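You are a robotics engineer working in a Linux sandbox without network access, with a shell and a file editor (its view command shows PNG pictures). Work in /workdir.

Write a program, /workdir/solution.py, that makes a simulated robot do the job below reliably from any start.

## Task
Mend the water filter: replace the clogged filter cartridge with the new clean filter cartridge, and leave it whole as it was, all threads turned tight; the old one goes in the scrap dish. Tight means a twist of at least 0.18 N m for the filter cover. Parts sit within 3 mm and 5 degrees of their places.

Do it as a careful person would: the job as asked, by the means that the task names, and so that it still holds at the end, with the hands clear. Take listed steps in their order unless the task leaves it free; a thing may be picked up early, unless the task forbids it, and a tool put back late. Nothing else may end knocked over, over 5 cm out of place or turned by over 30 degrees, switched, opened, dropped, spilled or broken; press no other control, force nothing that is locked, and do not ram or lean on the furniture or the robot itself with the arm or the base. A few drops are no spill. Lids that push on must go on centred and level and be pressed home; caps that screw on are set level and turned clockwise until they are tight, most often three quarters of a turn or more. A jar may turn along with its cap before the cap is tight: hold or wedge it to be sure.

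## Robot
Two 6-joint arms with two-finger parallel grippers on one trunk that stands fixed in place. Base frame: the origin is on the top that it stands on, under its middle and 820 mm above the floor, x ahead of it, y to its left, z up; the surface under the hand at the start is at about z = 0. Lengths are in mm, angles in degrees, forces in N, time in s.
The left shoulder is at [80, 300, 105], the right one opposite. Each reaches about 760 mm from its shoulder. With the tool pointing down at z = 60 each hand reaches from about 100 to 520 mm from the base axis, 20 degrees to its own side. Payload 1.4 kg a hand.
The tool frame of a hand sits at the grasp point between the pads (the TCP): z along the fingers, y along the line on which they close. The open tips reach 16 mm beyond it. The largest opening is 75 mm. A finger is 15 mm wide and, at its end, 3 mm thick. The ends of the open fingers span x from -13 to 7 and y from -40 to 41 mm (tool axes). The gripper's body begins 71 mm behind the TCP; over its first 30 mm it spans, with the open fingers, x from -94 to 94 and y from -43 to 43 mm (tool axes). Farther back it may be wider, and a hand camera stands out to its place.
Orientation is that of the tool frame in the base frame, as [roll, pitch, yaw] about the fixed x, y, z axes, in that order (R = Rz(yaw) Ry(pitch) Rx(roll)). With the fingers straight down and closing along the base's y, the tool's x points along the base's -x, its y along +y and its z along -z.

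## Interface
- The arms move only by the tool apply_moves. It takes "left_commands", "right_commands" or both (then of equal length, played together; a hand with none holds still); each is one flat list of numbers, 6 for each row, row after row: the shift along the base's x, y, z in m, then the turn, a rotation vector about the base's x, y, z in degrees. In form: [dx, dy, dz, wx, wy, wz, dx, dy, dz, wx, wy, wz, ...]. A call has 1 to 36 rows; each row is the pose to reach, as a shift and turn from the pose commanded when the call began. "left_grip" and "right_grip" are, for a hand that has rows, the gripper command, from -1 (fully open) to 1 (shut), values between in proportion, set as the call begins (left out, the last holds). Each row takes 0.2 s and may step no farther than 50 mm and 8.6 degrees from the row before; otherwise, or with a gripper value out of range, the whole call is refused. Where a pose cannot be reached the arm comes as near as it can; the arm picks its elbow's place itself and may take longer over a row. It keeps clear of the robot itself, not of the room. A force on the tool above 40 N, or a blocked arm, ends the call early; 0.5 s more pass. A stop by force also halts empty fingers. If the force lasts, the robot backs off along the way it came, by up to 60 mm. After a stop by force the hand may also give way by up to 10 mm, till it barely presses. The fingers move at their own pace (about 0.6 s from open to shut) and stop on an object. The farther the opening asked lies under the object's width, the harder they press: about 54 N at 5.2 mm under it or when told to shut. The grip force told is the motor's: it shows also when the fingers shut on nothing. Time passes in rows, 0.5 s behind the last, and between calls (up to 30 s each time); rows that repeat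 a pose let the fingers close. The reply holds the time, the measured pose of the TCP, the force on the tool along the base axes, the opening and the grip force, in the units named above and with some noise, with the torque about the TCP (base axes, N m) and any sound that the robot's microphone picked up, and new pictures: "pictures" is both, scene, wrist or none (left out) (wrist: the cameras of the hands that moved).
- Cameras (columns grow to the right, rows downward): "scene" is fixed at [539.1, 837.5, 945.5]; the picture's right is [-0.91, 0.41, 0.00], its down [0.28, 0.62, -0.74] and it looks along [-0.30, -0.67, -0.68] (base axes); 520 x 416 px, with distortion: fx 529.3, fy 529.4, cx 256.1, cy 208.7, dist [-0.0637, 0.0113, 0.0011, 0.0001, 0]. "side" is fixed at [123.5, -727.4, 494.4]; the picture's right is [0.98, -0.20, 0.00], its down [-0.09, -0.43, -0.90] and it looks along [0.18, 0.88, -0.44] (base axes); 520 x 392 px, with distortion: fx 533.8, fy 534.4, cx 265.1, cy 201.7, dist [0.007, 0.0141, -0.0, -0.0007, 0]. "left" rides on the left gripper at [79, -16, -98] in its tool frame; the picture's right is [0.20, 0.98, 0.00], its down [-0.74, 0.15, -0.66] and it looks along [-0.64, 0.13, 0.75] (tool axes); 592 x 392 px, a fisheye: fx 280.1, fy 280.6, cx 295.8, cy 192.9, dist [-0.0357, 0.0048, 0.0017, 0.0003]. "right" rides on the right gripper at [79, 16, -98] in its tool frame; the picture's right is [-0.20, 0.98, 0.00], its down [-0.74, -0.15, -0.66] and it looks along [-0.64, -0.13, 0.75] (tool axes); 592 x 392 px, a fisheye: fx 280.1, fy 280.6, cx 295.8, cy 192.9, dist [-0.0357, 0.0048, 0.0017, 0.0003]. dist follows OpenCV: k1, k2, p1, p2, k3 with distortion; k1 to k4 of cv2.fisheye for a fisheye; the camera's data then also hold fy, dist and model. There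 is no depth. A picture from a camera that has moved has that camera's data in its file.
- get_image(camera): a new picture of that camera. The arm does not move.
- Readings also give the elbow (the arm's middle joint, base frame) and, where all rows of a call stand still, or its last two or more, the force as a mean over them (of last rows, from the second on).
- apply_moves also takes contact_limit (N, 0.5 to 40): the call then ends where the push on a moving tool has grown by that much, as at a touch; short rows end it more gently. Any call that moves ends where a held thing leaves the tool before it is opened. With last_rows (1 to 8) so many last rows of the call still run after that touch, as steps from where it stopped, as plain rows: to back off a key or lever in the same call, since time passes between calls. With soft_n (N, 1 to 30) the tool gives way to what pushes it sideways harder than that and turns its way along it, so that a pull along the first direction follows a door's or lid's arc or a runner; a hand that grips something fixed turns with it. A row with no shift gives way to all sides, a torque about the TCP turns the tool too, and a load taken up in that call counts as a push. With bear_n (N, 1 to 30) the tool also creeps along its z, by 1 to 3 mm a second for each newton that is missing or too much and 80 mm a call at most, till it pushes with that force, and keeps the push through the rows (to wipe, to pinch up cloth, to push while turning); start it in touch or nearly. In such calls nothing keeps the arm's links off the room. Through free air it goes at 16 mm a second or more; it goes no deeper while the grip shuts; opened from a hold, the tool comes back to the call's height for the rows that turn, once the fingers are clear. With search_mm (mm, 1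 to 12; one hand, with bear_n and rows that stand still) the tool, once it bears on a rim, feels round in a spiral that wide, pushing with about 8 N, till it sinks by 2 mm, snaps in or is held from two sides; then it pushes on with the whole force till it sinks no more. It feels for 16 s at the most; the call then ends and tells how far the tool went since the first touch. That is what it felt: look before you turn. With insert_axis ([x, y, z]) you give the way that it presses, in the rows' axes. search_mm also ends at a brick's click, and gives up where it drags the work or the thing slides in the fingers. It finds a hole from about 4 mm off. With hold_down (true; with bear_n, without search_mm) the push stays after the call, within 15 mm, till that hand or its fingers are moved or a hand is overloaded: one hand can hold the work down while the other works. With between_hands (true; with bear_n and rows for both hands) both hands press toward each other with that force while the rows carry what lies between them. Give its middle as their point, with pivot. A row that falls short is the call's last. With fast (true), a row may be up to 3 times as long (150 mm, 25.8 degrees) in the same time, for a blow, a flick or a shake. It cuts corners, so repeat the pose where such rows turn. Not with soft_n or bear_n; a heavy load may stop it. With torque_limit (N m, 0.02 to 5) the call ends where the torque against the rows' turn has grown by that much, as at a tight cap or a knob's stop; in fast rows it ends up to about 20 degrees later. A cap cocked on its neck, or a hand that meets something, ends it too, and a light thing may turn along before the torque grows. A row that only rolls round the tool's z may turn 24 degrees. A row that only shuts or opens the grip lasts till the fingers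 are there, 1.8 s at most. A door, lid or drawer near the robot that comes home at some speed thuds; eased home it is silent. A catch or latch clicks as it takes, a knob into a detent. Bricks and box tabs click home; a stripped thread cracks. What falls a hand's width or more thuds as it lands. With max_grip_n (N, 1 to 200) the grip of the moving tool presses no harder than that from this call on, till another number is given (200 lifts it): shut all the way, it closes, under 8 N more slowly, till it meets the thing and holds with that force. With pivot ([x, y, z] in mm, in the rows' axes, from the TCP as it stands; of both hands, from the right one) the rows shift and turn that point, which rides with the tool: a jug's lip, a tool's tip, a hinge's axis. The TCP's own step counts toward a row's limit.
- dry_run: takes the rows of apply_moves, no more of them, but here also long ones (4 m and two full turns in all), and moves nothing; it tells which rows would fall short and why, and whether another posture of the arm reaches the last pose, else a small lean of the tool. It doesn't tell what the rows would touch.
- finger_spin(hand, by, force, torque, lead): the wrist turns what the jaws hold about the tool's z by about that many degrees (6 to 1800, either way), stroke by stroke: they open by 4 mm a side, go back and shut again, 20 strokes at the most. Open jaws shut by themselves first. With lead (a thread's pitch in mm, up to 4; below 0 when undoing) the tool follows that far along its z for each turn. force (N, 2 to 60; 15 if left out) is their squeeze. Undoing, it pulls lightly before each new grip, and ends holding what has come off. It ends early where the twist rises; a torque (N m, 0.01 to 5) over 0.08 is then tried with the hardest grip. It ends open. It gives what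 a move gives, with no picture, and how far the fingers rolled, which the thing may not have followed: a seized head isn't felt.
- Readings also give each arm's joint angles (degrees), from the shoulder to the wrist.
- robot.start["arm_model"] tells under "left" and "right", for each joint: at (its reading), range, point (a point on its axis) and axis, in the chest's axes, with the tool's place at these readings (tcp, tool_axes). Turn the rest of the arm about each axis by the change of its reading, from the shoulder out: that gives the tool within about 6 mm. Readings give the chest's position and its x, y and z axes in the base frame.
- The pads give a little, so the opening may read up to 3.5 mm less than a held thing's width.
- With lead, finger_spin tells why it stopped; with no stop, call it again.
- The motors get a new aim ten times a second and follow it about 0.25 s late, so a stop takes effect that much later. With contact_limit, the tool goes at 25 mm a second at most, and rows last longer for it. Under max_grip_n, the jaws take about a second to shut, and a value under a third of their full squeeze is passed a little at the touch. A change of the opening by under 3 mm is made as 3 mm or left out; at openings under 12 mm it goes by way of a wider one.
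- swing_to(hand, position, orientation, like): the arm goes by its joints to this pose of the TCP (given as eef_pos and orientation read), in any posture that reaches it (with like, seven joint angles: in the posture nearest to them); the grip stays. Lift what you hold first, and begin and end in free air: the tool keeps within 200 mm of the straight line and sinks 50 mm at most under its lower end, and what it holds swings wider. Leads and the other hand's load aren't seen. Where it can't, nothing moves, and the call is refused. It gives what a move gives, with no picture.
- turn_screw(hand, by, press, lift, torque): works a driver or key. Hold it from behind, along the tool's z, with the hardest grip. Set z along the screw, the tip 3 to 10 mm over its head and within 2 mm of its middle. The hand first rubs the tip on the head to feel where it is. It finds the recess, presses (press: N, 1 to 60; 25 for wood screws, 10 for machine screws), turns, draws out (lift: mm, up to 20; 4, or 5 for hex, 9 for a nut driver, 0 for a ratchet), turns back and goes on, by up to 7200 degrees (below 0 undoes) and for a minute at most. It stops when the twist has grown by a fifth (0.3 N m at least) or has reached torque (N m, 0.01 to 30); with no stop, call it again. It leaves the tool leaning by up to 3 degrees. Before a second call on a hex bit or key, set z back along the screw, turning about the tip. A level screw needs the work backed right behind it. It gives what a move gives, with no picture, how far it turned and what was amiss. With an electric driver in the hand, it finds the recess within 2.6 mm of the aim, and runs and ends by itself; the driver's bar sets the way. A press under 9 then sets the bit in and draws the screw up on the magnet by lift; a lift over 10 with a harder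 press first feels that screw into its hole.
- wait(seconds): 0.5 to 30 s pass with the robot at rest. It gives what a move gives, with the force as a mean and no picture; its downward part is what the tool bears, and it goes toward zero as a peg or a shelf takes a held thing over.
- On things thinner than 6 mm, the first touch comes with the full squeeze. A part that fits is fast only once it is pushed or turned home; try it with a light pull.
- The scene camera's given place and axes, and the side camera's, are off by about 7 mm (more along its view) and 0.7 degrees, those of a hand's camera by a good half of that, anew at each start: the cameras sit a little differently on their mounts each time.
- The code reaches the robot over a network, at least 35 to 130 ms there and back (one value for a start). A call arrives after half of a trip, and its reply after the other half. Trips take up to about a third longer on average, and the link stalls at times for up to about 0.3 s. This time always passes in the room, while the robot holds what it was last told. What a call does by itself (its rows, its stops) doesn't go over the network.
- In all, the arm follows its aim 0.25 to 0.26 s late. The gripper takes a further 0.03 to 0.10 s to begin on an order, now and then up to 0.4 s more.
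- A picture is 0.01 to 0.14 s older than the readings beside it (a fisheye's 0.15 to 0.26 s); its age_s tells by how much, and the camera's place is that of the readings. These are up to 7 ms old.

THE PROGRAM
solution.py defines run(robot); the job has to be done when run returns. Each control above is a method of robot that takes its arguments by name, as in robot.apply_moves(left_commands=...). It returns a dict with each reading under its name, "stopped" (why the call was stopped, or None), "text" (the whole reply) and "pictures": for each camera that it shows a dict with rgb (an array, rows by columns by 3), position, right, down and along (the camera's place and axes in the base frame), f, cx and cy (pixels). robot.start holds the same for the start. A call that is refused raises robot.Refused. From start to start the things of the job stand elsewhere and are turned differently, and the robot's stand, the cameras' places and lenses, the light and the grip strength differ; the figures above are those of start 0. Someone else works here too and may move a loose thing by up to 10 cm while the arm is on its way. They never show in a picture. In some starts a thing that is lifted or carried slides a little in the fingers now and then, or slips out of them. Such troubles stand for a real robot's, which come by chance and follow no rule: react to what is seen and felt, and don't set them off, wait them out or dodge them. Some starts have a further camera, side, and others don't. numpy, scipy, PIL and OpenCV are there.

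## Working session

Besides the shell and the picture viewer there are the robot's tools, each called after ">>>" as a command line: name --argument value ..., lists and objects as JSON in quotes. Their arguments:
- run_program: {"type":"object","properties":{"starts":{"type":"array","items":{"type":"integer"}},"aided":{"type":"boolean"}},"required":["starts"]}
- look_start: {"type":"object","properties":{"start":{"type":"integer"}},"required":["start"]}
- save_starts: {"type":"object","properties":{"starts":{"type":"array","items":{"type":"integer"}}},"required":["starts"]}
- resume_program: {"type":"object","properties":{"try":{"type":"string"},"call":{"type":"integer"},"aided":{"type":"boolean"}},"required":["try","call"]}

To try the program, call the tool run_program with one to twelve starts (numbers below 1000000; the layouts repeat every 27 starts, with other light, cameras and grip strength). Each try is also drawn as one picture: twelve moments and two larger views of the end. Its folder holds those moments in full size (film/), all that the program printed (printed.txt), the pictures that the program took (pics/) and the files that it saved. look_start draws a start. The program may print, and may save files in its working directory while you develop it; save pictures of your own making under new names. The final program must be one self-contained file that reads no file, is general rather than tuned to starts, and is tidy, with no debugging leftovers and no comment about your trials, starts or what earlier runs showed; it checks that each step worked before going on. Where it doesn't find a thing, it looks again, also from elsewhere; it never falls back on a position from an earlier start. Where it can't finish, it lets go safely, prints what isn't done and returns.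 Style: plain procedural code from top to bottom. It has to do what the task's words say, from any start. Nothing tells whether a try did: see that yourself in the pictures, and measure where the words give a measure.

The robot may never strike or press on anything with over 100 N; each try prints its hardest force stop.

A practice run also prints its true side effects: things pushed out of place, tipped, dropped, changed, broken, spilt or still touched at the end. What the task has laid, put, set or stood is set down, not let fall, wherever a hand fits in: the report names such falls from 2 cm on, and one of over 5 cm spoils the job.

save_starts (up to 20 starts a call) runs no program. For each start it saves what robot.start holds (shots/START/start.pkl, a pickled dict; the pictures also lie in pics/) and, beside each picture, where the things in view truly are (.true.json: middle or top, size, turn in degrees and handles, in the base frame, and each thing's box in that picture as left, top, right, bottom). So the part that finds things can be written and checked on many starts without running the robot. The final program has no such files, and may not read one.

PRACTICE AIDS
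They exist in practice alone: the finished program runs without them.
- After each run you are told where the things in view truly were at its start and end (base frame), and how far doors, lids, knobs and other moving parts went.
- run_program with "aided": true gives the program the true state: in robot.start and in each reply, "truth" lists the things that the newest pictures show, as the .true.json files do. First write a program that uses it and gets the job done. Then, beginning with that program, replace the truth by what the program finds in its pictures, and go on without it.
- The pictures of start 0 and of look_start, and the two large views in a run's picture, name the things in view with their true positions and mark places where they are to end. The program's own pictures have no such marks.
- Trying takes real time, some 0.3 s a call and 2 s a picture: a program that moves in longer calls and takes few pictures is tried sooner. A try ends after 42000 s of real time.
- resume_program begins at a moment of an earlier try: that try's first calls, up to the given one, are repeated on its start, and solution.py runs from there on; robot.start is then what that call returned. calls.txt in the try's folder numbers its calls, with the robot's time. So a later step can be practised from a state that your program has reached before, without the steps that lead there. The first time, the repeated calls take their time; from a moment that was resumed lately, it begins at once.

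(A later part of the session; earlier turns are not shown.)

```bash
cd /workdir && cat src/3_eye.py src/4_moves.py
```

```text
# ---------------------------------------------------------------- the hand's camera

def set_up_eye(robot):
    """Begin the estimate of 24 errors: the board's pose, the joints' zeros, the camera's mount and the joints' play."""
    picture = robot.start["pictures"]["right"]
    left, _, right = np.linalg.svd(np.array([picture["right"], picture["down"], picture["along"]]).T)
    camera = shift(*picture["position"])
    camera[:3, :3] = left @ right
    spread = [15, 15, 1, 0.2, 0.2, 3] + [1.5] * 6 + [3, 3, 3, 0.6, 0.6, 0.6] + [0.2] * 6
    EYE.clear()
    EYE.update(lens=picture, mount=inv(ARM["pose"]) @ camera, board=np.eye(4), errors=np.zeros(24),
               doubt=np.diag(np.square(spread, dtype=float)), mat=np.array([115.0, 138.0, 138.0]))


def tool_pose(joints, errors=None):
    errors = EYE["errors"] if errors is None else errors
    return inv(EYE["board"] @ twist(errors[:6])) @ forward(joints + errors[6:12] + errors[18:])


def camera_mount(errors=None):
    return EYE["mount"] @ twist((EYE["errors"] if errors is None else errors)[12:18])


def to_pixels(camera, points):
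    lens = EYE["lens"]
    x, y, z = np.moveaxis(carry_points(inv(camera), points), -1, 0)
    radius = np.hypot(x, y) + 1e-9
    angle = np.arctan2(radius, z)
    scale = angle * np.polyval(np.r_[lens["dist"][::-1], 1.0], angle ** 2) / radius
    return np.stack([lens["cx"] + lens["f"] * scale * x, lens["cy"] + lens["fy"] * scale * y], axis=-1)


def sample(image, pixels):
    if image.ndim == 3:
        return np.stack([sample(image[..., k], pixels) for k in range(3)], axis=-1)
    return map_coordinates(image, [pixels[..., 1], pixels[..., 0]], order=1, mode="constant")


def ramp(value, low, high):
    return np.clip((value - low) / (high - low), 0.0, 1.0)


def strokes(corners, step):
    """Points along a chain of straight lines, each paired with one a little farther on."""
    corners, points = np.array(corners, float), []
    for first, last in zip(corners, corners[1:]):
        count = max(1, int(norm(last - first) / step))
        on = first + ((np.arange(count) + 0.5) / count)[:, None] * (last - first)
        points.append([on, on + 0.1 * (last - first) / norm(last - first)])
    return np.concatenate(points, axis=1)


def circle(radius, z, count=60):
    angles = -np.arange(count) * 2 * np.pi / count - np.array([[0.0], [0.01]])
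    return np.stack([radius * np.cos(angles), radius * np.sin(angles), z + 0 * angles], axis=-1)


def finger_outlines(gap):
    """The two fingers' outlines in the tool frame, as the camera sees them."""
    return [np.array(corners) + [0, side * gap / 2, 0] for side, corners in zip((-1, 1), FINGERS)]


def colour_maps(view):
    """How much each pixel looks like each thing, with the mat as the measure of light and colour."""
    xs, ys = np.meshgrid(np.linspace(MAT[0] + 8, MAT[1] - 8, 24), np.linspace(MAT[2] + 8, MAT[3] - 8, 70))
    pixels = to_pixels(view["camera"], np.stack([xs, ys, MAT_Z + 0 * xs], axis=-1))
    seen = sample(view["raw"], pixels)[sample(view["open"], pixels) > 0.99] + 10
    tint = np.log(seen / EYE["mat"])
    seen = seen[(np.ptp(tint, axis=1) < 0.25) & (np.abs(tint[:, 1]) < 0.9)]
    if len(seen) > 40:
        EYE["mat"] = np.median(seen, axis=0)
    view["rgb"] = (view["raw"] + 10) / EYE["mat"]
    red, light, blue = np.moveaxis(np.log(view["rgb"]), -1, 0)
    red, blue = red - light, blue - light
    mat = ramp(np.hypot(red, blue), 0.24, 0.14) * ramp(light, -1.0, -0.7) * ramp(light, 0.45, 0.3)
    maps = dict(mat=mat, not_mat=1 - mat, dark=ramp(light, -0.3, -0.55),
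                wood=ramp(red - blue, 0.3, 0.5) * ramp(light, -0.6, -0.3),
                red=ramp(red, 0.8, 1.05) * ramp(blue, -0.6, -0.4),
                blue=ramp(blue - red, 0.3, 0.6),
                white=ramp(light + blue, -0.3, 0.2) * ramp(red - blue, 0.65, 0.45) * ramp(red, 0.03, 0.1),
                tan=ramp(red - blue, 0.3, 0.5) * ramp(red, 1.2, 0.95),
                yellow=ramp(-blue, 0.55, 0.8) * ramp(red, 0.45, 0.33) * ramp(light, -0.1, 0.15))
    slope = np.hypot(*(norm(cv2.Sobel(view["rgb"], -1, *order), axis=2) for order in ((1, 0), (0, 1))))
    view.update(maps, contrast=cv2.GaussianBlur(np.sqrt(np.minimum(slope, 1.5)), (0, 0), 0.8) * view["clear"])


def take_view(robot):
    take_readings(robot.wait(seconds=0.5))
    raw = robot.get_image(camera="right")["pictures"]["right"]["rgb"].astype(float)
    return make_view(raw)


def make_view(raw):
    rows, columns = np.indices(raw.shape[:2])
    clear = (np.hypot(columns - EYE["lens"]["cx"], rows - EYE["lens"]["cy"]) < 288) & (rows < 305)
    clear = np.pad(clear[3:-3, 3:-3], 3).astype(np.uint8)
    for outline in finger_outlines(ARM["gap"]):
        corners = to_pixels(camera_mount(), strokes(outline, 3)[0]).round().astype(np.int32)
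        cv2.fillPoly(clear, [corners], 0)
        cv2.polylines(clear, [corners], True, 0, 5)
    unhidden = clear.copy()
    if WORK.get("held"):
        part = PARTS[WORK["held"]]
        rims = np.vstack([circle(part["radius"] + 3, z)[0] for z in (-2, part["face"] + 4)])
        corners = to_pixels(camera_mount(), carry_points(WORK["in hand"], rims)).round().astype(np.int32)
        cv2.fillConvexPoly(unhidden, cv2.convexHull(corners), 0)
    view = dict(raw=raw, clear=clear.astype(float), open=unhidden.astype(float),
                camera=tool_pose(ARM["joints"]) @ camera_mount())
    colour_maps(view)
    return view


def find_edges(view, looks, outline, reach):
    """Seek across an outline for a step between looks, a list of pairs of maps for its inner and its outer side.

    Gives the edges, their normals, and which of them are good."""
    along = outline[1] - outline[0]
    normals = np.c_[along[:, 1], -along[:, 0]] / (norm(along, axis=1)[:, None] + 1e-12)
    steps = np.arange(-reach - 3, reach + 3.1, 0.5)
    line = outline[0][:, None] + steps[None, :, None] * normals[:, None]
    slope = norm(gaussian_filter1d(sample(view["rgb"], line), 1.5, axis=1, order=1), axis=2)
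    before, after = np.roll(slope, 1, axis=1), np.roll(slope, -1, axis=1)
    merit = sum(np.roll(sample(inner, line), 3, axis=1) * np.roll(sample(outer, line), -4, axis=1)
                for inner, outer in looks)
    merit *= (slope >= before) & (slope > after) & (np.abs(steps) <= reach)
    merit *= ramp(slope, 0.01, 0.08) * (1 - 0.4 * np.abs(steps) / reach)
    best = np.arange(len(line)), merit.argmax(axis=1)
    bend = np.minimum(before[best] - 2 * slope[best] + after[best], -1e-9)
    offsets = steps[best[1]] + 0.25 * np.clip((before[best] - after[best]) / bend, -1, 1)
    return outline[0] + offsets[:, None] * normals, normals, merit[best] > 0.12


def fit_outline(view, looks, draw, mean, doubt, reaches, noise=0.6):
    """Bring an outline onto the picture's edges. draw(values) gives its pixels; mean and doubt are the prior.

    Gives the values, their covariance, and which of the outline's points lie on an edge."""
    values, prior = np.array(mean, float), inv(doubt)
    for reach in reaches:
        edges, normals, good = find_edges(view, looks, draw(values), reach)
        for _ in range(3):
            tries = values + np.vstack([np.zeros(len(values)), 0.01 * np.eye(len(values))])
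            misses = np.array([((draw(each)[0] - edges) * normals).sum(axis=1) for each in tries])
            slopes = (misses[1:] - misses[0]) / 0.01
            weights = good / (1 + (misses[0] / (0.2 * reach)) ** 2) / max(noise, 0.15 * reach) ** 2
            information = prior + (slopes * weights) @ slopes.T
            values -= np.linalg.solve(information, slopes @ (weights * misses[0]) + prior @ (values - mean))
    return values, inv(information), good & (np.abs(misses[0]) < 1.0)


def top_view(camera, image, z, xs, ys):
    grid = np.meshgrid(xs, ys, [z], indexing="ij")
    return sample(image, to_pixels(camera, np.stack(grid, axis=-1)[:, :, 0]))


def fit_fingers(view):
    """Correct the camera's mount by where the fingers show. Tells whether both were seen well."""
    outlines = [strokes(outline, 1.0) for outline in finger_outlines(ARM["gap"])]
    outlines = [outline[:, outline[0, :, 2] > -22] for outline in outlines]
    points = np.concatenate(outlines, axis=1)
    errors, doubt, good = fit_outline(view, [(view["dark"], 1 - view["dark"])],
                                      lambda errors: to_pixels(camera_mount(errors), points),
                                      EYE["errors"], EYE["doubt"], (24, 16, 10, 5, 3, 2), noise=1.0)
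    seen = min(part.mean() for part in np.split(good, [outlines[0].shape[1]])) > 0.6
    if seen:
        EYE.update(errors=errors, doubt=doubt)
    return seen


def board_outline(camera):
    """The borders of the mat: the board's rim, and the outline of the block as seen from the camera."""
    (x0, x1, y0, y1), (x, y, top) = MAT, BLOCK
    parts = [strokes([(x0, y0, MAT_Z), (x0, y1, MAT_Z), (x1, y1, MAT_Z), (x1, y0, MAT_Z), (x0, y0, MAT_Z)], 5)]
    corners = [(-x, -y), (x, -y), (x, y), (-x, y), (-x, -y)]
    facing = [camera[1, 3] < -y, camera[0, 3] > x, camera[1, 3] > y, camera[0, 3] < -x]
    for first, last, faces in zip(corners, corners[1:], facing):
        z = MAT_Z if faces else top
        parts.append(strokes([(*first, z), (*last, z)], 4))
    return np.concatenate(parts, axis=1)


def fit_board(view, reaches):
    """Correct the errors by where the mat's borders show. Tells whether enough of them was seen."""
    mean, doubt = EYE["errors"].copy(), EYE["doubt"].copy()
    mean[18:] = doubt[18:] = doubt[:, 18:] = 0
    doubt += np.diag(np.square([0.5, 0.5, 0.1, 0.03, 0.03, 0.1] + [0.02] * 6 + [0.0] * 6 + [0.2] * 6))
    points = board_outline(view["camera"])
    points = points[:, sample(view["open"], to_pixels(view["camera"], points[0])) > 0.5]
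    errors, doubt, good = fit_outline(
        view, [(view["mat"] * view["open"], view["wood"] * view["open"])],
        lambda errors: to_pixels(tool_pose(ARM["joints"], errors) @ camera_mount(errors), points),
        mean, doubt, reaches)
    view["share"] = good.sum(), len(good)
    if good.sum() < max(25, 0.3 * len(good)):
        return False
    EYE.update(errors=errors, doubt=doubt)
    view["camera"] = tool_pose(ARM["joints"]) @ camera_mount()
    return True


def find_board(view):
    """Search the table for the mat with its block. Tells whether it was found."""
    camera, step, best = forward(ARM["joints"]) @ camera_mount(), 4.0, (0.0, None)
    blueness = np.clip(np.log((view["raw"][..., 2] + 10) / (view["raw"][..., 0] + 10)) + 0.25, -0.25, 0.25)
    xs, ys = np.arange(MAT[0] - 20, MAT[1] + 20, step), np.arange(MAT[2] - 20, MAT[3] - 120, step)
    x, y = np.meshgrid(xs, ys, indexing="ij")
    pattern = np.where((x > MAT[0]) & (x < MAT[1]) & (y > MAT[2]), 1.0, -1.0)
    pattern[(np.abs(x) < BLOCK[0]) & (np.abs(y) < BLOCK[1])] = -1.0
    for yaw in range(-30, 31, 2):
        table = top_view(turn(z=-yaw) @ camera, blueness * view["clear"], MAT_Z,
                         np.arange(-100, 700, step), np.arange(-600, 500, step))
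        scores = cv2.matchTemplate(table.astype(np.float32), pattern.astype(np.float32), cv2.TM_CCOEFF_NORMED)
        row, column = np.unravel_index(scores.argmax(), scores.shape)
        if scores.max() > best[0]:
            best = scores.max(), turn(z=yaw) @ shift(row * step - 100 - xs[0], column * step - 600 - ys[0])
    view["score"] = best[0]
    if best[0] < 0.35:
        return False
    EYE["board"] = best[1]
    view["camera"] = tool_pose(ARM["joints"]) @ camera_mount()
    colour_maps(view)
    return fit_board(view, (16, 10, 6, 3, 2))


# ---------------------------------------------------------------- moves in the board's frame

def hand_pose(point, yaw, pitch):
    """The tool at a point, fingers down and leaning by pitch towards the direction yaw."""
    return shift(*point) @ turn(z=yaw) @ turn(y=180 - pitch)


def tool_now():
    return tool_pose(ARM["joints"])


def outward(point):
    """The direction from the arm's first joint to a point."""
    way = np.array(point[:2]) - carry_points(inv(EYE["board"]), ARM["points"][0])[:2]
    return np.degrees(np.arctan2(way[1], way[0]))


def joints_for(pose, near=None):
    """The readings at which the tool truly has this pose, or None if it is out of reach."""
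    errors = EYE["errors"]
    offsets = errors[6:12] + errors[18:]
    joints = inverse(EYE["board"] @ twist(errors[:6]) @ pose, (ARM["at"] if near is None else near) + offsets)
    if joints is None:
        return None
    joints -= offsets
    return joints if (joints > ARM["range"][:, 0] + 2.5).all() and (joints < ARM["range"][:, 1] - 2.5).all() else None


def leaning_reach(pose, near):
    """Like joints_for, but the tool leans outward as far as it must to get there."""
    place, yaw = shift(*pose[:3, 3]), outward(pose[:3, 3])
    for lean in range(26):
        joints = joints_for(place @ turn(z=yaw) @ turn(y=-lean) @ turn(z=-yaw) @ inv(place) @ pose, near)
        if joints is not None:
            return joints
    raise Trouble("a place is out of the arm's reach")


def move(robot, pose, step=14.0, **options):
    """Go straight to a pose, about step mm a row. Tells whether the move ran to its end."""
    first, path = tool_now(), [ARM["joints"]]
    angle = norm(rotation_vector(inv(first) @ pose))
    for share in eased(int(max(4, norm(pose[:3, 3] - first[:3, 3]) / step, 3 * angle / step)) + 1):
        path.append(leaning_reach(blend(first, pose, share), path[-1]))
    return follow(robot, path[1:], **options)


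def nudge(robot, point, goal):
    """Bring a point of the tool over a goal with two wrist joints. They stick, so each try begins from behind."""
    wrist, back = [3, 4], np.array([0, 0, 0, 1.2, 1.2, 0])
    lead = ARM.setdefault("lead", np.zeros(6))
    for attempt in range(8):
        joints = ARM["joints"].copy()
        now, *tried = [carry_points(tool_pose(joints + step), point)[:2] for step in np.eye(7, 6, -1)[[0, 4, 5]]]
        if norm(goal - now) < 0.25 + 0.04 * attempt:
            return
        joints[wrist] += np.linalg.solve((np.array(tried) - now).T, goal - now)
        behind = joints + ARM["bias"] - (back > 0) * ARM["band"] - back
        ahead = joints + ARM["bias"] + (back > 0) * ARM["band"] + lead
        send(robot, [behind] * 2 + [behind + share * (ahead - behind) for share in (0.25, 0.5, 0.75, 1.0)])
        lead[wrist] += 0.4 * (joints - ARM["joints"])[wrist]


def sink(robot, depth):
    """Lower the tool with the shoulder alone, so that the other joints stay put. Tells how far it went."""
    joints, z = ARM["joints"].copy(), tool_now()[2, 3]
    shoulder = np.eye(6)[1]
    angle = depth / (z - tool_pose(joints + shoulder)[2, 3])
    rest = joints + ARM["bias"]
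    send(robot, [rest + shoulder * (np.sign(depth) * ARM["band"] + share * angle)
                 for share in eased(int(abs(depth) / 3) + 3)])
    return z - tool_now()[2, 3]


def look(robot):
    """Take a picture and correct the hand's pose by it."""
    view = take_view(robot)
    view["placed"] = fit_board(view, (8, 4, 2)) or fit_board(view, (24, 14, 8, 4, 2))
    return view
```

```bash
cd /workdir && cat src/5_parts.py src/6_hands.py src/7_job.py
```

```text
# ---------------------------------------------------------------- finding the parts

def part_outline(name, pose, camera):
    """The edges of a part that the camera can see, in the part's frame."""
    part, edges = PARTS[name], []
    eye = carry_points(inv(pose), camera[:3, 3])[:2]
    for radius, z, half in part["rims"]:
        points = circle(abs(radius), z, int(1.6 * abs(radius)) + 20)[::1 if radius > 0 else -1]
        near = (points[0, :, :2] * (eye - points[0, :, :2])).sum(axis=1) > 0
        edges.append(points if half == "both" else points[:, near == (half == "near")])
    for radius, low, high in part["walls"]:
        for side in (-1, 1) if norm(eye) > 1.2 * radius else ():
            angle = np.arctan2(eye[1], eye[0]) + side * np.arccos(radius / norm(eye))
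            ends = [(radius * np.cos(angle), radius * np.sin(angle), z) for z in (low, high)]
            edges.append(strokes(ends[::-side], 3.5))
    if name == "cover":
        top = circle(KNOB_RADIUS, part["height"], 6)[0]
        for first, last in zip(top, np.roll(top, -1, axis=0)):
            middle, down = (first + last)[:2] / 2, [0, 0, -KNOB_HEIGHT]
            facing = middle @ (eye - middle) > 0.15 * norm(middle) * norm(eye - middle)
            edges.append(strokes([first, last, last + down, first + down, first] if facing else [first, last], 2.5))
    edges = np.concatenate(edges, axis=1)
    places = carry_points(pose, edges[0])
    return edges[:, (norm(places[:, :2], axis=1) > HOUSING_RADIUS - 3) | (places[:, 2] > HOUSING_TOP + 6)]


def best_guess(view, name, pose, steps, yaws=(0,)):
    """The pose, of those shifted by steps and turned by yaws, at which a part's edges lie on the most contrast."""
    best = (-1.0, pose)
    for yaw in yaws:
        turned = pose @ turn(z=yaw)
        points = carry_points(turned, part_outline(name, turned, view["camera"])[0])
        scores = sample(view["contrast"], to_pixels(view["camera"], points + steps[:, None])).mean(axis=1)
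        if scores.max() > best[0]:
            best = scores.max(), shift(*steps[scores.argmax()]) @ turned
    return best[1]


def fit_part(view, name, pose, spread, frame=None, reaches=(4, 3, 2)):
    """Fit a part that may be off by spread, three shifts and three turns in a frame. Gives its pose and how well it fits."""
    frame = shift(*pose[:3, 3]) if frame is None else frame
    outline = part_outline(name, pose, view["camera"])

    def placed(values):
        return frame @ twist(values) @ inv(frame) @ pose

    def draw(values):
        return to_pixels(view["camera"], carry_points(placed(values), outline))

    doubt = np.diag(np.square(spread) + 1e-6)
    colour, clear = view[PARTS[name]["colour"]], view["clear"]
    looks = [(0.4 * clear, clear), (0.6 * colour * clear, (1 - colour) * clear)]
    values, _, good = fit_outline(view, looks, draw, np.zeros(6), doubt, reaches)
    shown = (sample(view["clear"], draw(values)[0]) > 0.5).sum()
    return placed(values), good.sum() / max(shown, 0.5 * len(good))


def matches(view, colour, z, inside, outside, near, within):
    """Places on a level where a colour fills the pattern inside and not the one outside, the likeliest first."""
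    half = len(inside) // 2
    steps = 2.0 * np.arange(-within // 2 - half, within // 2 + half + 1)
    table = top_view(view["camera"], (2 * view[colour] - 1) * view["open"], z, near[0] + steps, near[1] + steps)
    pattern = (inside / inside.sum() - outside / outside.sum()) / 2
    scores = cv2.matchTemplate(table.astype(np.float32), pattern.astype(np.float32), cv2.TM_CCORR)
    found = []
    for _ in range(4):
        row, column = np.unravel_index(scores.argmax(), scores.shape)
        if scores[row, column] > 0.3:
            found.append((scores[row, column], near[0] + steps[row + half], near[1] + steps[column + half]))
        scores[max(row - 8, 0):row + 9, max(column - 8, 0):column + 9] = -1
    return found


def spot_part(view, name, pose, within):
    """Seek a part that stands upright at the height of pose, up to within mm from it. Gives its pose or None."""
    part = PARTS[name]
    half = int(part["radius"] / 2) + 6
    radius = 2 * np.hypot(*np.mgrid[-half:half + 1, -half:half + 1])
    inside = (radius >= part["hollow"]) & (radius <= part["radius"])
    outside = (radius > part["radius"] + 3) & (radius < part["radius"] + 10)
    steps = np.mgrid[-7:7.1:0.7, -7:7.1:0.7, 0:1].reshape(3, -1).T
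    best = (0.55, None)
    for _, x, y in matches(view, part["colour"], pose[2, 3] + part["face"], inside, outside, pose[:2, 3], within):
        guess = best_guess(view, name, shift(x, y, pose[2, 3]), steps, range(-30, 30, 5) if name == "cover" else (0,))
        fitted, share = fit_part(view, name, guess, [2, 2, 0, 0.5, 0.5, 5 * (name == "cover")])
        if share > best[0]:
            best = share, fitted
    return best[1]


def spot_dish(view):
    """Seek the dish. Gives its middle or None."""
    half = int(DISH_HALF / 2) + 10
    square = 2 * np.abs(np.mgrid[-half:half + 1, -half:half + 1]).max(axis=0)
    found = matches(view, "yellow", (MAT_Z + DISH_TOP) / 2, square < DISH_HALF, square > DISH_HALF + 4,
                    (0.0, MAT[3] - 100), 200)
    return np.array(found[0][1:]) if found else None


# ---------------------------------------------------------------- handling the parts

def yaw_of(hand):
    return np.degrees(np.arctan2(-hand[0, 1], hand[1, 1]))


def standing():
    """All that stands on the board, as rows of x, y, radius and top."""
    things = [(0, 0, HOUSING_RADIUS, HOUSING_TOP), (0, 0, 55, BLOCK[2]), (*WORK["dish"], 70, DISH_TOP), *PEGS]
    for name, pose in WORK["at"].items():
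        if name != WORK["held"]:
            things.append((*pose[:2, 3], PARTS[name]["radius"], pose[2, 3] + PARTS[name]["height"]))
    return np.array(things, float)


def room_for(hand, gap):
    """How far the fingers and the gripper's body stay from everything but what is right under the tool."""
    body = strokes([(94, y, -71) for y in (-43, 43)] + [(-94, y, -71) for y in (43, -43)] + [(94, -43, -71)], 10)[0]
    points = carry_points(hand, np.vstack([body] + [strokes(outline, 5)[0] for outline in finger_outlines(gap)]))
    things = standing()
    things = things[norm(things[:, :2] - hand[:2, 3], axis=1) > 30]
    apart = norm(points[:, None, :2] - things[:, :2], axis=2) - things[:, 2]
    return np.maximum(apart, points[:, None, 2] - things[:, 3]).min()


def best_hand(hands, gap, rise):
    """The first of these poses that the arm reaches, also higher by rise, with room around it. Else the roomiest."""
    best = (-np.inf, None)
    for hand in hands:
        if joints_for(hand) is not None and joints_for(shift(z=rise) @ hand) is not None:
            room = room_for(hand, gap)
            if room > 10:
                return hand
            if room > best[0]:
                best = room, hand
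    return best[1]


def opening(name):
    return min(2 * PARTS[name]["radius"] + 14, FULL_GAP)


def grasp_pose(name, pose, yaw, pitch):
    part, lean = PARTS[name], np.radians(pitch)
    height = part["tips"] + part["depth"] / 2 * np.cos(lean) + 7 * np.sin(lean)
    return hand_pose(pose[:3, 3] + [0, 0, height], yaw, pitch) @ shift(z=part["depth"] / 2 - TIP)


def plan_grasp(name):
    pose = WORK["at"][name]
    yaws = outward(pose[:3, 3]) + np.array(YAW_CHOICES)
    hands = (grasp_pose(name, pose, yaw, pitch) for pitch in range(PARTS[name]["pitch"], 55, 6) for yaw in yaws)
    grasp = best_hand(hands, opening(name), 25)
    if grasp is None:
        raise Trouble(f"the {name} is out of reach")
    return grasp


def plan_release(place):
    """The hand's pose that stands the held part upright at a place, or None."""
    hand = shift(*place) @ inv(WORK["in hand"])
    turns = outward(place) + np.array(YAW_CHOICES) - yaw_of(hand)
    return best_hand((shift(*place) @ turn(z=by) @ inv(WORK["in hand"]) for by in turns), opening(WORK["held"]), 20)


def travel(robot, pose):
    """Go to a pose by way of a height that clears everything on the board."""
    floor = max(standing()[:, 3].max(), MAT_Z + PARTS["cover"]["height"]) + 12
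    here = tool_now()
    hang = max(TIP + 2, (here - here @ WORK["in hand"])[2, 3] if WORK["held"] else 0)
    if norm((here - pose)[:2, 3]) > 15 or abs(wrap(yaw_of(here) - yaw_of(pose))) > 20:
        for end in (here, pose):
            if end[2, 3] < floor + hang - 3:
                move(robot, shift(z=floor + hang - end[2, 3]) @ end)
    move(robot, pose)


def find_part(robot, name):
    """Look for a part where it was last, then all over the mat and from other places."""
    view = look(robot)
    pose = spot_part(view, name, WORK["at"][name], 12)
    if pose is None and name == "old cartridge":
        pose = WORK["at"][name]
    for station in (None, *STATIONS):
        if pose is not None:
            break
        if station is not None:
            travel(robot, hand_pose((*station, 170), outward(station), 12))
            view = look(robot)
        pose = spot_part(view, name, shift(0, 70, MAT_Z), 290)
    if pose is None:
        raise Trouble(f"the {name} is not to be found")
    WORK["at"][name] = pose


def check_hold(view, spread):
    """See where the held part sits between the fingers."""
    name, hand = WORK["held"], tool_now()
    pose, share = fit_part(view, name, hand @ WORK["in hand"], spread, shift(*hand[:3, 3]) @ turn(z=yaw_of(hand)))
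    if share > 0.5:
        WORK["in hand"] = inv(hand) @ pose
    return share


def pick_up(robot, name):
    part = PARTS[name]
    hover = shift(z=max(part["height"] - part["tips"] + 8, 22))
    for _ in range(5):
        grasp = plan_grasp(name)
        travel(robot, hover @ grasp)
        set_gap(robot, opening(name))
        expected = WORK["at"][name]
        find_part(robot, name)
        if norm((WORK["at"][name] - expected)[:3, 3]) > 12:
            continue
        grasp = plan_grasp(name)
        if norm((tool_now() - grasp)[:2, 3]) > 2.5:
            move(robot, hover @ grasp)
        move(robot, shift(z=0 if part["tips"] else -3) @ grasp, step=6, free=part["tips"] > 0)
        set_gap(robot, 0, part["force"])
        if -6 < ARM["gap"] - 2 * part["radius"] < 3:
            hand = tool_now()
            WORK.update({"held": name, "in hand": shift(y=-(inv(hand) @ WORK["at"][name])[1, 3]) @ inv(hand) @ WORK["at"][name]})
            check_hold(look(robot), [1.5, 0.7, 0, 0, 0, 3 * (name == "cover")])
            return
        set_gap(robot, opening(name))
        move(robot, hover @ grasp)
    raise Trouble(f"the {name} could not be gripped")


def let_go(robot, place):
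    name = WORK["held"]
    part = PARTS[name]
    WORK["at"][name] = shift(*place) @ turn(z=rotation_vector(tool_now() @ WORK["in hand"])[2])
    say("release", (tool_now() @ WORK["in hand"])[:3, 3], place, ARM["reply"]["right_contact_force"])
    WORK["held"] = None
    set_gap(robot, opening(name))
    move(robot, shift(z=max(part["height"] - part["tips"] + 8, 22)) @ tool_now(), step=8)
    spot_part(look(robot), name, WORK["at"][name], 12)


def stand_down(robot, place):
    hand = plan_release(place)
    travel(robot, shift(z=25) @ hand)
    check_hold(look(robot), [1, 0.3, 2, 0, 2, 0])
    move(robot, shift(z=-4) @ plan_release(place), step=5, free=False)
    let_go(robot, place)


def set_into(robot, xy, rest, entry):
    """Line the held part up just above the height entry, and let it down till it rests. Tells whether it got there."""
    above = plan_release((*xy, entry + 5))
    travel(robot, above)
    for _ in range(4):
        check_hold(look(robot), [1, 0.3, 1.5, 0, 1, 0])
        miss = (tool_now() @ WORK["in hand"])[:3, 3] - (*xy, entry + 5)
        say("miss", miss)
        if norm(miss[:2]) < 0.45:
            break
        if norm(miss[:2]) > 4 or abs(miss[2]) > 2.5:
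            move(robot, plan_release((*xy, entry + 5)), step=5)
        nudge(robot, WORK["in hand"][:3, 3], xy)
    way = (tool_now() @ WORK["in hand"])[2, 3] - rest
    sunk = sink(robot, min(way + 3, 16))
    say("sunk", sunk, "of", way, ARM["reply"]["right_contact_force"])
    look(robot)
    if way > 13:
        if sunk < 9:
            return False
        hand = tool_now()
        move(robot, shift(z=rest - 4 - (hand @ WORK["in hand"])[2, 3]) @ hand, step=4, free=False)
    say("rests", (tool_now() @ WORK["in hand"])[:3, 3], rest, ARM["reply"]["right_contact_force"])
    return (tool_now() @ WORK["in hand"])[2, 3] < rest + 3


# ---------------------------------------------------------------- the steps of the job

def park_left_arm(robot):
    robot.apply_moves(left_commands=np.outer(eased(12), [-0.09, 0.1, 0.09, 0, -22, 0]).ravel().tolist())


def survey(robot):
    """Find the board, and learn the errors of the arm and the camera from several views of it."""
    move(robot, shift(z=40) @ tool_now())
    for point, yaw in (((220, -210, 190), 20), ((200, -60, 200), 40), ((250, -300, 200), 60)):
        move(robot, hand_pose(point, yaw, 12))
        measure_friction(robot)
        view = take_view(robot)
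        if find_board(view):
            break
    else:
        raise Trouble("the filter's board is not to be found")
    calibrated = 0
    for point, yaw in (((-50, -60, 175), 10), ((-50, -30, 175), 80), ((-30, -10, 170), 45)):
        move(robot, hand_pose(point, yaw, 12))
        view = look(robot)
        calibrated += fit_fingers(view)
    say('calibrated', calibrated, EYE['errors'][6:18])


def turn_cover(robot, by, **options):
    """Take the cover and turn it by up to so many degrees, following the thread. Gives the angle it went."""
    cover = WORK["at"]["cover"]
    grasp = grasp_pose("cover", cover, outward((0, 0)) - by / 2, PARTS["cover"]["pitch"])
    set_gap(robot, FULL_GAP)
    move(robot, grasp, step=22)
    view = look(robot)
    fitted, share = fit_part(view, "cover", best_guess(view, "cover", cover, np.mgrid[-4:4.1:0.7, -4:4.1:0.7, 0:1].reshape(3, -1).T, range(-30, 30, 5)), [1.5, 1.5, 3, 1, 1, 4])
    housing = fit_part(view, "housing", np.eye(4), [1.5, 1.5, 0, 0, 0, 0])
    set_gap(robot, 0)
    first = yaw_of(tool_now())
    z = np.clip(cover[2, 3] + THREAD_PITCH * by / 360, SHUT_Z, SHUT_Z + THREAD_LENGTH)
    move(robot, shift(z=z - cover[2, 3]) @ turn(z=by) @ grasp, step=16, free=False, **options)
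    turned = wrap(yaw_of(tool_now()) - first)
    say('stroke', fitted[:3, 3], rotation_vector(fitted), round(share,2), 'ring', housing[0][:2,3], round(housing[1],2), 'gap', ARM['gap'], 'turned', round(turned,1), ARM['reply']['right_torque'], ARM['reply']['right_contact_force'], tool_now()[:3,3])
    z = np.clip(cover[2, 3] + THREAD_PITCH * turned / 360, SHUT_Z, SHUT_Z + THREAD_LENGTH)
    WORK["at"]["cover"] = shift(z=z) @ turn(z=rotation_vector(fitted)[2] + turned)
    return turned


def free_spot(name):
    return {"cover": (20, 100, MAT_Z), "gasket": (-25, -100, MAT_Z), "strainer": (-60, 85, MAT_Z)}[name]


def run(robot):
    set_up_arm(robot)
    set_up_eye(robot)
    WORK.clear()
    stack = SEAT_Z + CARTRIDGE["face"]
    WORK.update({"held": None, "in hand": np.eye(4), "dish": np.array([-43, 272.0]), "at": {
        "cover": shift(z=SHUT_Z), "old cartridge": shift(z=SEAT_Z), "strainer": shift(z=stack),
        "gasket": shift(z=stack + 9), "new cartridge": shift(50, -108, MAT_Z)}})
    park_left_arm(robot)
    survey(robot)
    move(robot, shift(z=56) @ grasp_pose("cover", WORK["at"]["cover"], outward((0, 0)) - 80, 10))
    look(robot)
    for _ in range(8):
        turn_cover(robot, 160)
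    set_gap(robot, FULL_GAP)
    move(robot, shift(z=56) @ tool_now())
    for name in ("cover", "gasket", "strainer"):
        pick_up(robot, name)
        stand_down(robot, free_spot(name))
    pick_up(robot, "old cartridge")
    stand_down(robot, (*WORK["dish"] - [5, 15], DISH_FLOOR))
    travel(robot, hand_pose((0, 0, 125), outward((0, 0)), 0))
    housing = fit_part(look(robot), "housing", np.eye(4), [1.5, 1.5, 0, 0, 0, 0])[0]
    move(robot, hand_pose((60, 50, 125), outward((0, 0)), 0))
    look(robot)
    pick_up(robot, "new cartridge")
    if set_into(robot, housing[:2, 3], SEAT_Z, HOUSING_TOP):
        let_go(robot, (0, 0, SEAT_Z))
        stub = spot_part(look(robot), "new cartridge", shift(z=SEAT_Z), 6)[:2, 3]
        for name, z in (("strainer", stack), ("gasket", stack + 9)):
            pick_up(robot, name)
            if not set_into(robot, stub, z, SEAT_Z + 76):
                return
            let_go(robot, (*stub, z))
        pick_up(robot, "cover")
        if set_into(robot, housing[:2, 3], SHUT_Z + THREAD_LENGTH, HOUSING_TOP):
            let_go(robot, (0, 0, SHUT_Z + THREAD_LENGTH))
```

```bash
cd /workdir && cat dev.py off.py lg.sh v.py
```

```text
import pickle, copy, sys
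np.set_printoptions(precision=2,suppress=True,linewidth=170)
_take=take_view; _N=[0]; LOG=open('log.txt','w')
def say(*a):
    print(f"[{ARM['reply']['t']:.0f} c{_C[0]}]",*a,file=LOG); LOG.flush()
_C=[0]
def take_view(robot):
    take_readings(robot.wait(seconds=0.5))
    g=robot.get_image(camera="right"); raw=g["pictures"]["right"]["rgb"]
    st=dict(png=cv2.imencode('.png',raw)[1],ARM={k:v for k,v in ARM.items() if k!='reply'},EYE={k:(v if k!='lens' else {a:b for a,b in v.items() if a!='rgb'}) for k,v in EYE.items()},truth=g.get('truth'),WORK=globals().get('WORK'),call=_C[0])
    pickle.dump(st,open(f'w{_N[0]:03d}.pkl','wb'))
    t=[x for x in (g.get('truth') or []) if any(w in x['name'] for w in ('filter c','gasket','strainer','housing','scrap dish'))]
    B=inv(EYE['board']@twist(EYE['errors'][:6]))
    say('view',_N[0],'by',sys._getframe(3).f_code.co_name,'tool',tool_pose(ARM['joints'])[:3,3].round(1),'gap',ARM['gap'],*[f"{x['name'].replace('filter ','').replace(' cartridge','').replace('water ','')}:{[int(c) for c in x['centre']]}t{x.get('tilt')}" for x in t])
    _N[0]+=1
    return make_view(raw.astype(float))
class Spy:
    def __init__(s,r): s.r=r; s.start=r.start; s.Refused=r.Refused
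    def __getattr__(s,n):
        f=getattr(s.r,n)
        def g(**k):
            _C[0]+=1; r=f(**k)
            for l in r['text'].split('\n'):
                if n!='get_image' and l.strip() and not l.startswith(('left_','right_','chest','t:','truth','picture','right joints allow')): say('TXT',n,l[:250])
            if r.get('stopped'): say('STOPPED',r['stopped'])
            return r
        return g
def _brief(x):
    if isinstance(x,np.ndarray) and x.shape==(4,4): return f"{x[:3,3].round(1)}r{rotation_vector(x).round(0)}"
    if isinstance(x,tuple): return '('+' '.join(_brief(y) for y in x)+')'
    if isinstance(x,(float,np.floating)): return f'{x:.2f}'
    if isinstance(x,(dict,Spy)): return ''
    return str(x)
def _wrap(n,extra=None):
    f=globals().get(n)
    if f is None: return
    def g(*a,**k):
        r=f(*a,**k); say(n,*[_brief(x) for x in a if isinstance(x,str)],'->',_brief(r),*(extra(r) if extra else ())); return r
    globals()[n]=g
_wrap('spot_part'); _wrap('spot_dish')
_wrap('check_hold',lambda r:(WORK['held'],'in hand',WORK['in hand'][:3,3].round(1),'world',_brief(tool_now()@WORK['in hand'])))
_wrap('pick_up'); _wrap('let_go')
_look=look
def look(robot):
    v=_look(robot)
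    if not v['placed'] or v['share'][0]<50: say('BOARD',v['placed'],v['share'])
    return v
_run=run
def run(robot): _run(Spy(robot))
_follow=follow
def follow(robot,path,free=True,**o):
    q0=ARM['joints'].copy(); r=_follow(robot,path,free,**o); e=ARM['joints']-path[-1]
    say('  follow',len(path),'free' if free else 'PRESS','d',(path[-1]-q0).round(0),'e',e,'mm',(forward(ARM['joints'])-forward(path[-1]))[:3,3].round(1),'bias',ARM['bias']); return r
def restore(robot,f):
    d=pickle.load(open(f,'rb')); ARM.update(d['ARM']); EYE.update(d['EYE']); WORK.update(d['WORK']); ARM['reply']={'t':0}; take_readings(robot.wait(seconds=0.5))
# offline helpers
import pickle,glob,sys,time,os,json
import numpy as np,cv2
for f in sorted(glob.glob('/workdir/src/[0-9]_*.py')): exec(compile(open(f).read(),f,'exec'))
np.set_printoptions(precision=2,suppress=True,linewidth=170)
class Fake:
    def __init__(s,start): s.start=start
def begin(n):
    r=Fake(pickle.load(open(f'/workdir/shots/{n}/start.pkl','rb'))); set_up_arm(r); set_up_eye(r); return r
def old_view(f):
    d=pickle.load(open(f,'rb')); take_readings(d['r']); return make_view(d['pic']['rgb'].astype(float))
def canvas(view,sc=2):
    return cv2.resize(np.clip(view['raw'],0,255).astype(np.uint8),None,fx=sc,fy=sc,interpolation=cv2.INTER_CUBIC)
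def dots(im,px,col,sc=2,r=1):
    for p in np.reshape(px,(-1,2)):
        if np.all(np.abs(p)<3000): cv2.circle(im,tuple(int(round(((v+.5)*sc-.5)*8)) for v in p),r*8,col,-1,cv2.LINE_AA,3)
def sheet(L,cols,name='v'):
    H=max(l.shape[0] for l in L); W=max(l.shape[1] for l in L)
    L=[np.pad(l,((0,H-l.shape[0]),(0,W-l.shape[1]),(0,0))) for l in L]
    while len(L)%cols: L.append(L[0]*0)
    cv2.imwrite(f'/workdir/tmp/{name}.png',np.vstack([np.hstack(L[i:i+cols]) for i in range(0,len(L),cols)])[...,::-1])
def load(f):
    d=pickle.load(open(f,'rb')); ARM.clear(); ARM.update(d['ARM']); EYE.clear(); EYE.update(d['EYE'])
    if d.get('WORK') is not None and 'WORK' in globals(): WORK.clear(); WORK.update(d['WORK'])
    v=make_view(cv2.imdecode(d['png'],1).astype(float)); v['truth']=d['truth']; return v
def seen(f):
    v=load(f); v['placed']=fit_board(v,(8,4,2)) or fit_board(v,(24,14,8,4,2)); return v
def crop(v,name,pose,sc=3,half=55,txt=''):
    im=canvas(v,sc); o=part_outline(name,pose,v['camera'])[0]; px=to_pixels(v['camera'],carry_points(pose,o)); dots(im,px,(0,255,0),sc)
    c=((px.max(0)+px.min(0))/2*sc).astype(int); h=int(half*sc); im=np.pad(im,((2*h,2*h),(2*h,2*h),(0,0)))[c[1]+h:c[1]+3*h,c[0]+h:c[0]+3*h].copy()
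    cv2.putText(im,txt,(2,14),0,0.5,(255,0,255),1); return im
#!/bin/bash
# lg.sh dir [from-pattern]: log without view lines
grep -v "\] view \|  follow" $1/log.txt | cut -c1-${2:-200}
import sys,pickle,numpy as np,cv2
from PIL import Image
# usage: v.py scale cols files...
sc=float(sys.argv[1]); cols=int(sys.argv[2]); L=[]
for f in sys.argv[3:]:
    box=None
    if ':' in f: f,b=f.split(':'); box=[int(x) for x in b.split(',')]
    d=pickle.load(open(f,'rb')) if f.endswith('pkl') else None
    im=(d['pic']['rgb'] if 'pic' in d else cv2.imdecode(d['png'],1)) if d else np.array(Image.open(f).convert('RGB'))
    if box: im=im[box[1]:box[3],box[0]:box[2]]
    L.append(cv2.resize(im,None,fx=sc,fy=sc,interpolation=cv2.INTER_CUBIC if sc>1 else cv2.INTER_AREA))
H=max(l.shape[0] for l in L); W=max(l.shape[1] for l in L)
L=[np.pad(l,((0,H-l.shape[0]),(0,W-l.shape[1]),(0,0))) for l in L]
while len(L)%cols: L.append(L[0]*0)
Image.fromarray(np.vstack([np.hstack(L[i:i+cols]) for i in range(0,len(L),cols)])).save('tmp/v.png')
```

```bash
cd /workdir; ls runs; ./lg.sh runs/015_start0 | tail -70
```

```text
003_start0
004_start0
005_start0
006_start0
007_start0
008_start0
009_start0
010_start4
011_start1
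012_start1
013_start12
013_start21
013_start4
014_start0
015_start0
016_start0
[0 c1] TXT apply_moves left joints allow a turn about the tool's z of: [100.0, -150.0]
[28 c18] calibrated 3 [-0.4  -0.35  0.12 -0.11 -0.77 -0.8  -0.69 -2.8   1.71  0.21  0.36 -0.26]
[48 c28] stroke [-0.23  0.37 49.48] [-0.34 -0.04 -0.28] 0.68 ring [0.13 0.53] 0.56 gap 62.6 turned 159.3 [-0.18, 0.1, -0.07] [-0.3, 1.1, 6.4] [-2.35 -0.54 98.22]
[68 c35] stroke [-0.09  0.49 50.74] [ -0.18   0.25 159.48] 0.68 ring [-0.02 -0.08] 0.69 gap 62.6 turned 159.1 [-0.05, -0.18, -0.12] [-0.4, 0.1, 3.7] [-0.83 -0.92 98.1 ]
[88 c42] stroke [-0.43  0.3  51.94] [ -0.26   0.02 -41.91] 0.74 ring [0.41 0.21] 0.7 gap 62.8 turned 159.4 [-0.06, -0.21, -0.06] [-1.3, 1.3, 2.2] [-1.68 -0.16 97.76]
[108 c49] stroke [-0.51  0.54 53.44] [ -0.12   0.04 116.65] 0.68 ring [ 0.12 -0.35] 0.65 gap 63.0 turned 159.1 [0.02, -0.23, -0.09] [0.2, 0.6, 2.4] [-1.11 -0.67 99.03]
[128 c56] stroke [-0.56  0.42 54.75] [ -0.21  -0.07 -83.71] 0.65 ring [ 0.44 -0.27] 0.83 gap 63.2 turned 159.1 [0.03, -0.26, -0.06] [-0.8, -0.4, 2.2] [-0.81 -0.78 99.58]
[148 c63] stroke [-0.37  0.39 56.03] [-0.2   0.02 74.68] 0.69 ring [ 0.4 -0.1] 0.74 gap 63.2 turned 159.4 [0.01, -0.23, -0.03] [-0.3, 0.0, 1.7] [ -1.11  -0.69 100.95]
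[168 c70] stroke [-0.24  0.24 57.65] [  -0.07   -0.68 -125.75] 0.73 ring [ 0.25 -0.35] 0.74 gap 63.2 turned 159.4 [0.05, -0.23, -0.02] [-0.7, -0.6, 2.9] [ -0.76  -1.87 102.34]
[188 c77] stroke [ 0.05 -0.23 58.51] [-0.54 -0.07 33.8 ] 0.71 ring [ 0.57 -0.11] 0.78 gap 63.2 turned 159.4 [0.0, -0.18, -0.06] [-0.1, 0.8, 2.7] [ -0.64  -2.   102.4 ]
[200 c85] spot_part cover -> [ 0.5 -0.4 58. ]r[ 0. -0. 13.]
[206 c90] check_hold -> 0.43 cover in hand [ 5.9  0.  41.9] world [-0.4 -0.2 57.8]r[ 0. -0. 13.]
[206 c90] pick_up cover -> None
[213 c95] check_hold -> 0.69 cover in hand [ 5.4 -0.1 40.7] world [ 22.2 102.9  37.5]r[  0.  -1. -20.]
[215 c96] release [ 19.15 101.91  13.04] (20, 100, 12.0) [0.3, 2.1, 5.1]
[219 c100] spot_part cover -> [ 19.7 101.2  12. ]r[ -0.  -0. -19.]
[219 c100] let_go -> None
[225 c105] spot_part gasket -> [-0.1 -0.6 99. ]r[ 0. -0. -0.]
[233 c112] check_hold -> 0.74 gasket in hand [-2.1  0.1 18.1] world [ 0.  -0.2 98.9]r[ 0. -0. -0.]
[233 c112] pick_up gasket -> None
[240 c117] check_hold -> 0.97 gasket in hand [-2.8 -0.  18.8] world [-23.1 -99.2  40.8]r[  1.  -1. -53.]
[243 c118] release [ -24.82 -100.01   10.96] (-25, -100, 12.0) [-0.9, 1.3, 3.2]
[246 c122] spot_part gasket -> [-25.8 -99.9  12. ]r[0. 0. 0.]
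[246 c122] let_go -> None
[255 c128] spot_part strainer -> [-0.5 -0.8 90. ]r[ 0.  0. -0.]
[261 c134] check_hold -> 0.86 strainer in hand [ 2.7 -0.  19.1] world [-0.5 -1.2 90.4]r[0. 0. 0.]
[261 c134] pick_up strainer -> None
[269 c139] check_hold -> 1.00 strainer in hand [ 3.1  0.1 18.4] world [-58.2  86.1  37.7]r[ -0.   1. -44.]
[271 c140] release [-58.54  90.95  12.66] (-60, 85, 12.0) [-0.3, 0.9, 5.1]
[275 c144] spot_part strainer -> [-58.1  91.3  12. ]r[-0.  0. -0.]
[275 c144] let_go -> None
[284 c150] spot_part old cartridge -> [-0.4 -0.7 30. ]r[ 0. -0. -0.]
[290 c155] check_hold -> 0.53 old cartridge in hand [34.1 -0.1 52.8] world [-0.7 -0.8 30. ]r[ 0. -1. -0.]
[290 c155] pick_up old cartridge -> None
[299 c160] BOARD True (np.int64(33), 80)
[299 c160] check_hold -> 0.74 old cartridge in hand [32.5 -0.3 54.1] world [-47.7 254.6  20.1]r[-1.  1. 24.]
[300 c161] release [-46.33 260.49  15.59] (np.float64(-48.0), np.float64(257.0), 16.0) [2.2, 4.4, 2.4]
[304 c165] BOARD True (np.int64(35), 91)
[304 c165] spot_part old cartridge -> None
[304 c165] let_go -> None
[320 c176] spot_part new cartridge -> [  50.  -108.7   12. ]r[ 0. -1.  0.]
[326 c181] check_hold -> 0.82 new cartridge in hand [ 5.3 -0.1 59.7] world [  50.4 -109.1   11.9]r[ 0. -1. -0.]
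[326 c181] pick_up new cartridge -> None
[333 c186] check_hold -> 0.82 new cartridge in hand [ 5.3 -0.1 59.8] world [ 0.2  1.3 68.1]r[ 0. -0. 22.]
[333 c186] miss [-0.27  1.52 -0.9 ]
[338 c190] check_hold -> 0.82 new cartridge in hand [ 5.3 -0.1 59.8] world [ 0.5 -0.  68.2]r[-0. -0. 22.]
[338 c190] miss [ 0.01  0.17 -0.84]
[340 c191] sunk 13.71781065127638 of 38.164105481805095 [-1.9, -2.2, -1.2]
[343 c194] rests [-0.06 -0.14 30.64] 30.0 [0.3, 1.1, 7.2]
[343 c194] release [-0.06 -0.14 30.64] (0, 0, 30.0) [0.3, 1.1, 7.2]
[348 c198] spot_part new cartridge -> [-0.3 -0.7 30. ]r[ 0. -0. -0.]
[348 c198] let_go -> None
[349 c200] spot_part new cartridge -> [-0.3 -0.7 30. ]r[ 0. -0. -0.]
[357 c206] spot_part strainer -> [-58.2  91.   12. ]r[ 0.  0. -0.]
[365 c213] check_hold -> 0.99 strainer in hand [ 3.  -0.1 22.1] world [-57.9  90.9  11.5]r[ 0.  0. -0.]
[365 c213] pick_up strainer -> None
[373 c218] check_hold -> 0.96 strainer in hand [ 3.1 -0.1 21.9] world [  0.8   1.3 107.6]r[-0.  0. 44.]
[373 c218] miss [ 1.15  1.95 -3.43]
[384 c226] check_hold -> 0.97 strainer in hand [ 3.2 -0.  21.9] world [ -1.1  -0.5 108.7]r[-0.  0. 44.]
[384 c226] miss [-0.8   0.21 -2.29]
[400 c236] check_hold -> 0.95 strainer in hand [ 3.2 -0.  21.8] world [ -0.7  -2.5 108.9]r[-1.  0. 44.]
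[400 c236] miss [-0.31 -1.82 -2.15]
[412 c244] check_hold -> 0.95 strainer in hand [ 3.2 -0.  21.8] world [ -1.   -2.2 108.9]r[-1.  1. 44.]
[412 c244] miss [-0.67 -1.46 -2.09]
[428 c253] sunk 8.306985496308442 of 18.905842373431824 [-1.0, -1.0, 1.2]
```

View /workdir/start0/pics/000_scene.png

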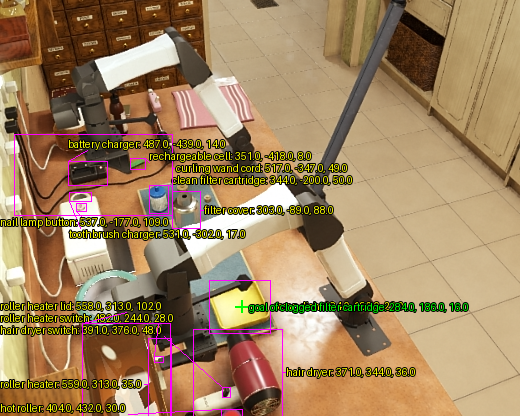

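```bash
cd /workdir && grep "follow" runs/015_start0/log.txt | cut -c1-200 | sed -n 1,200p | awk 'NR<8 || NR>22'
```

```text
(no output)
```

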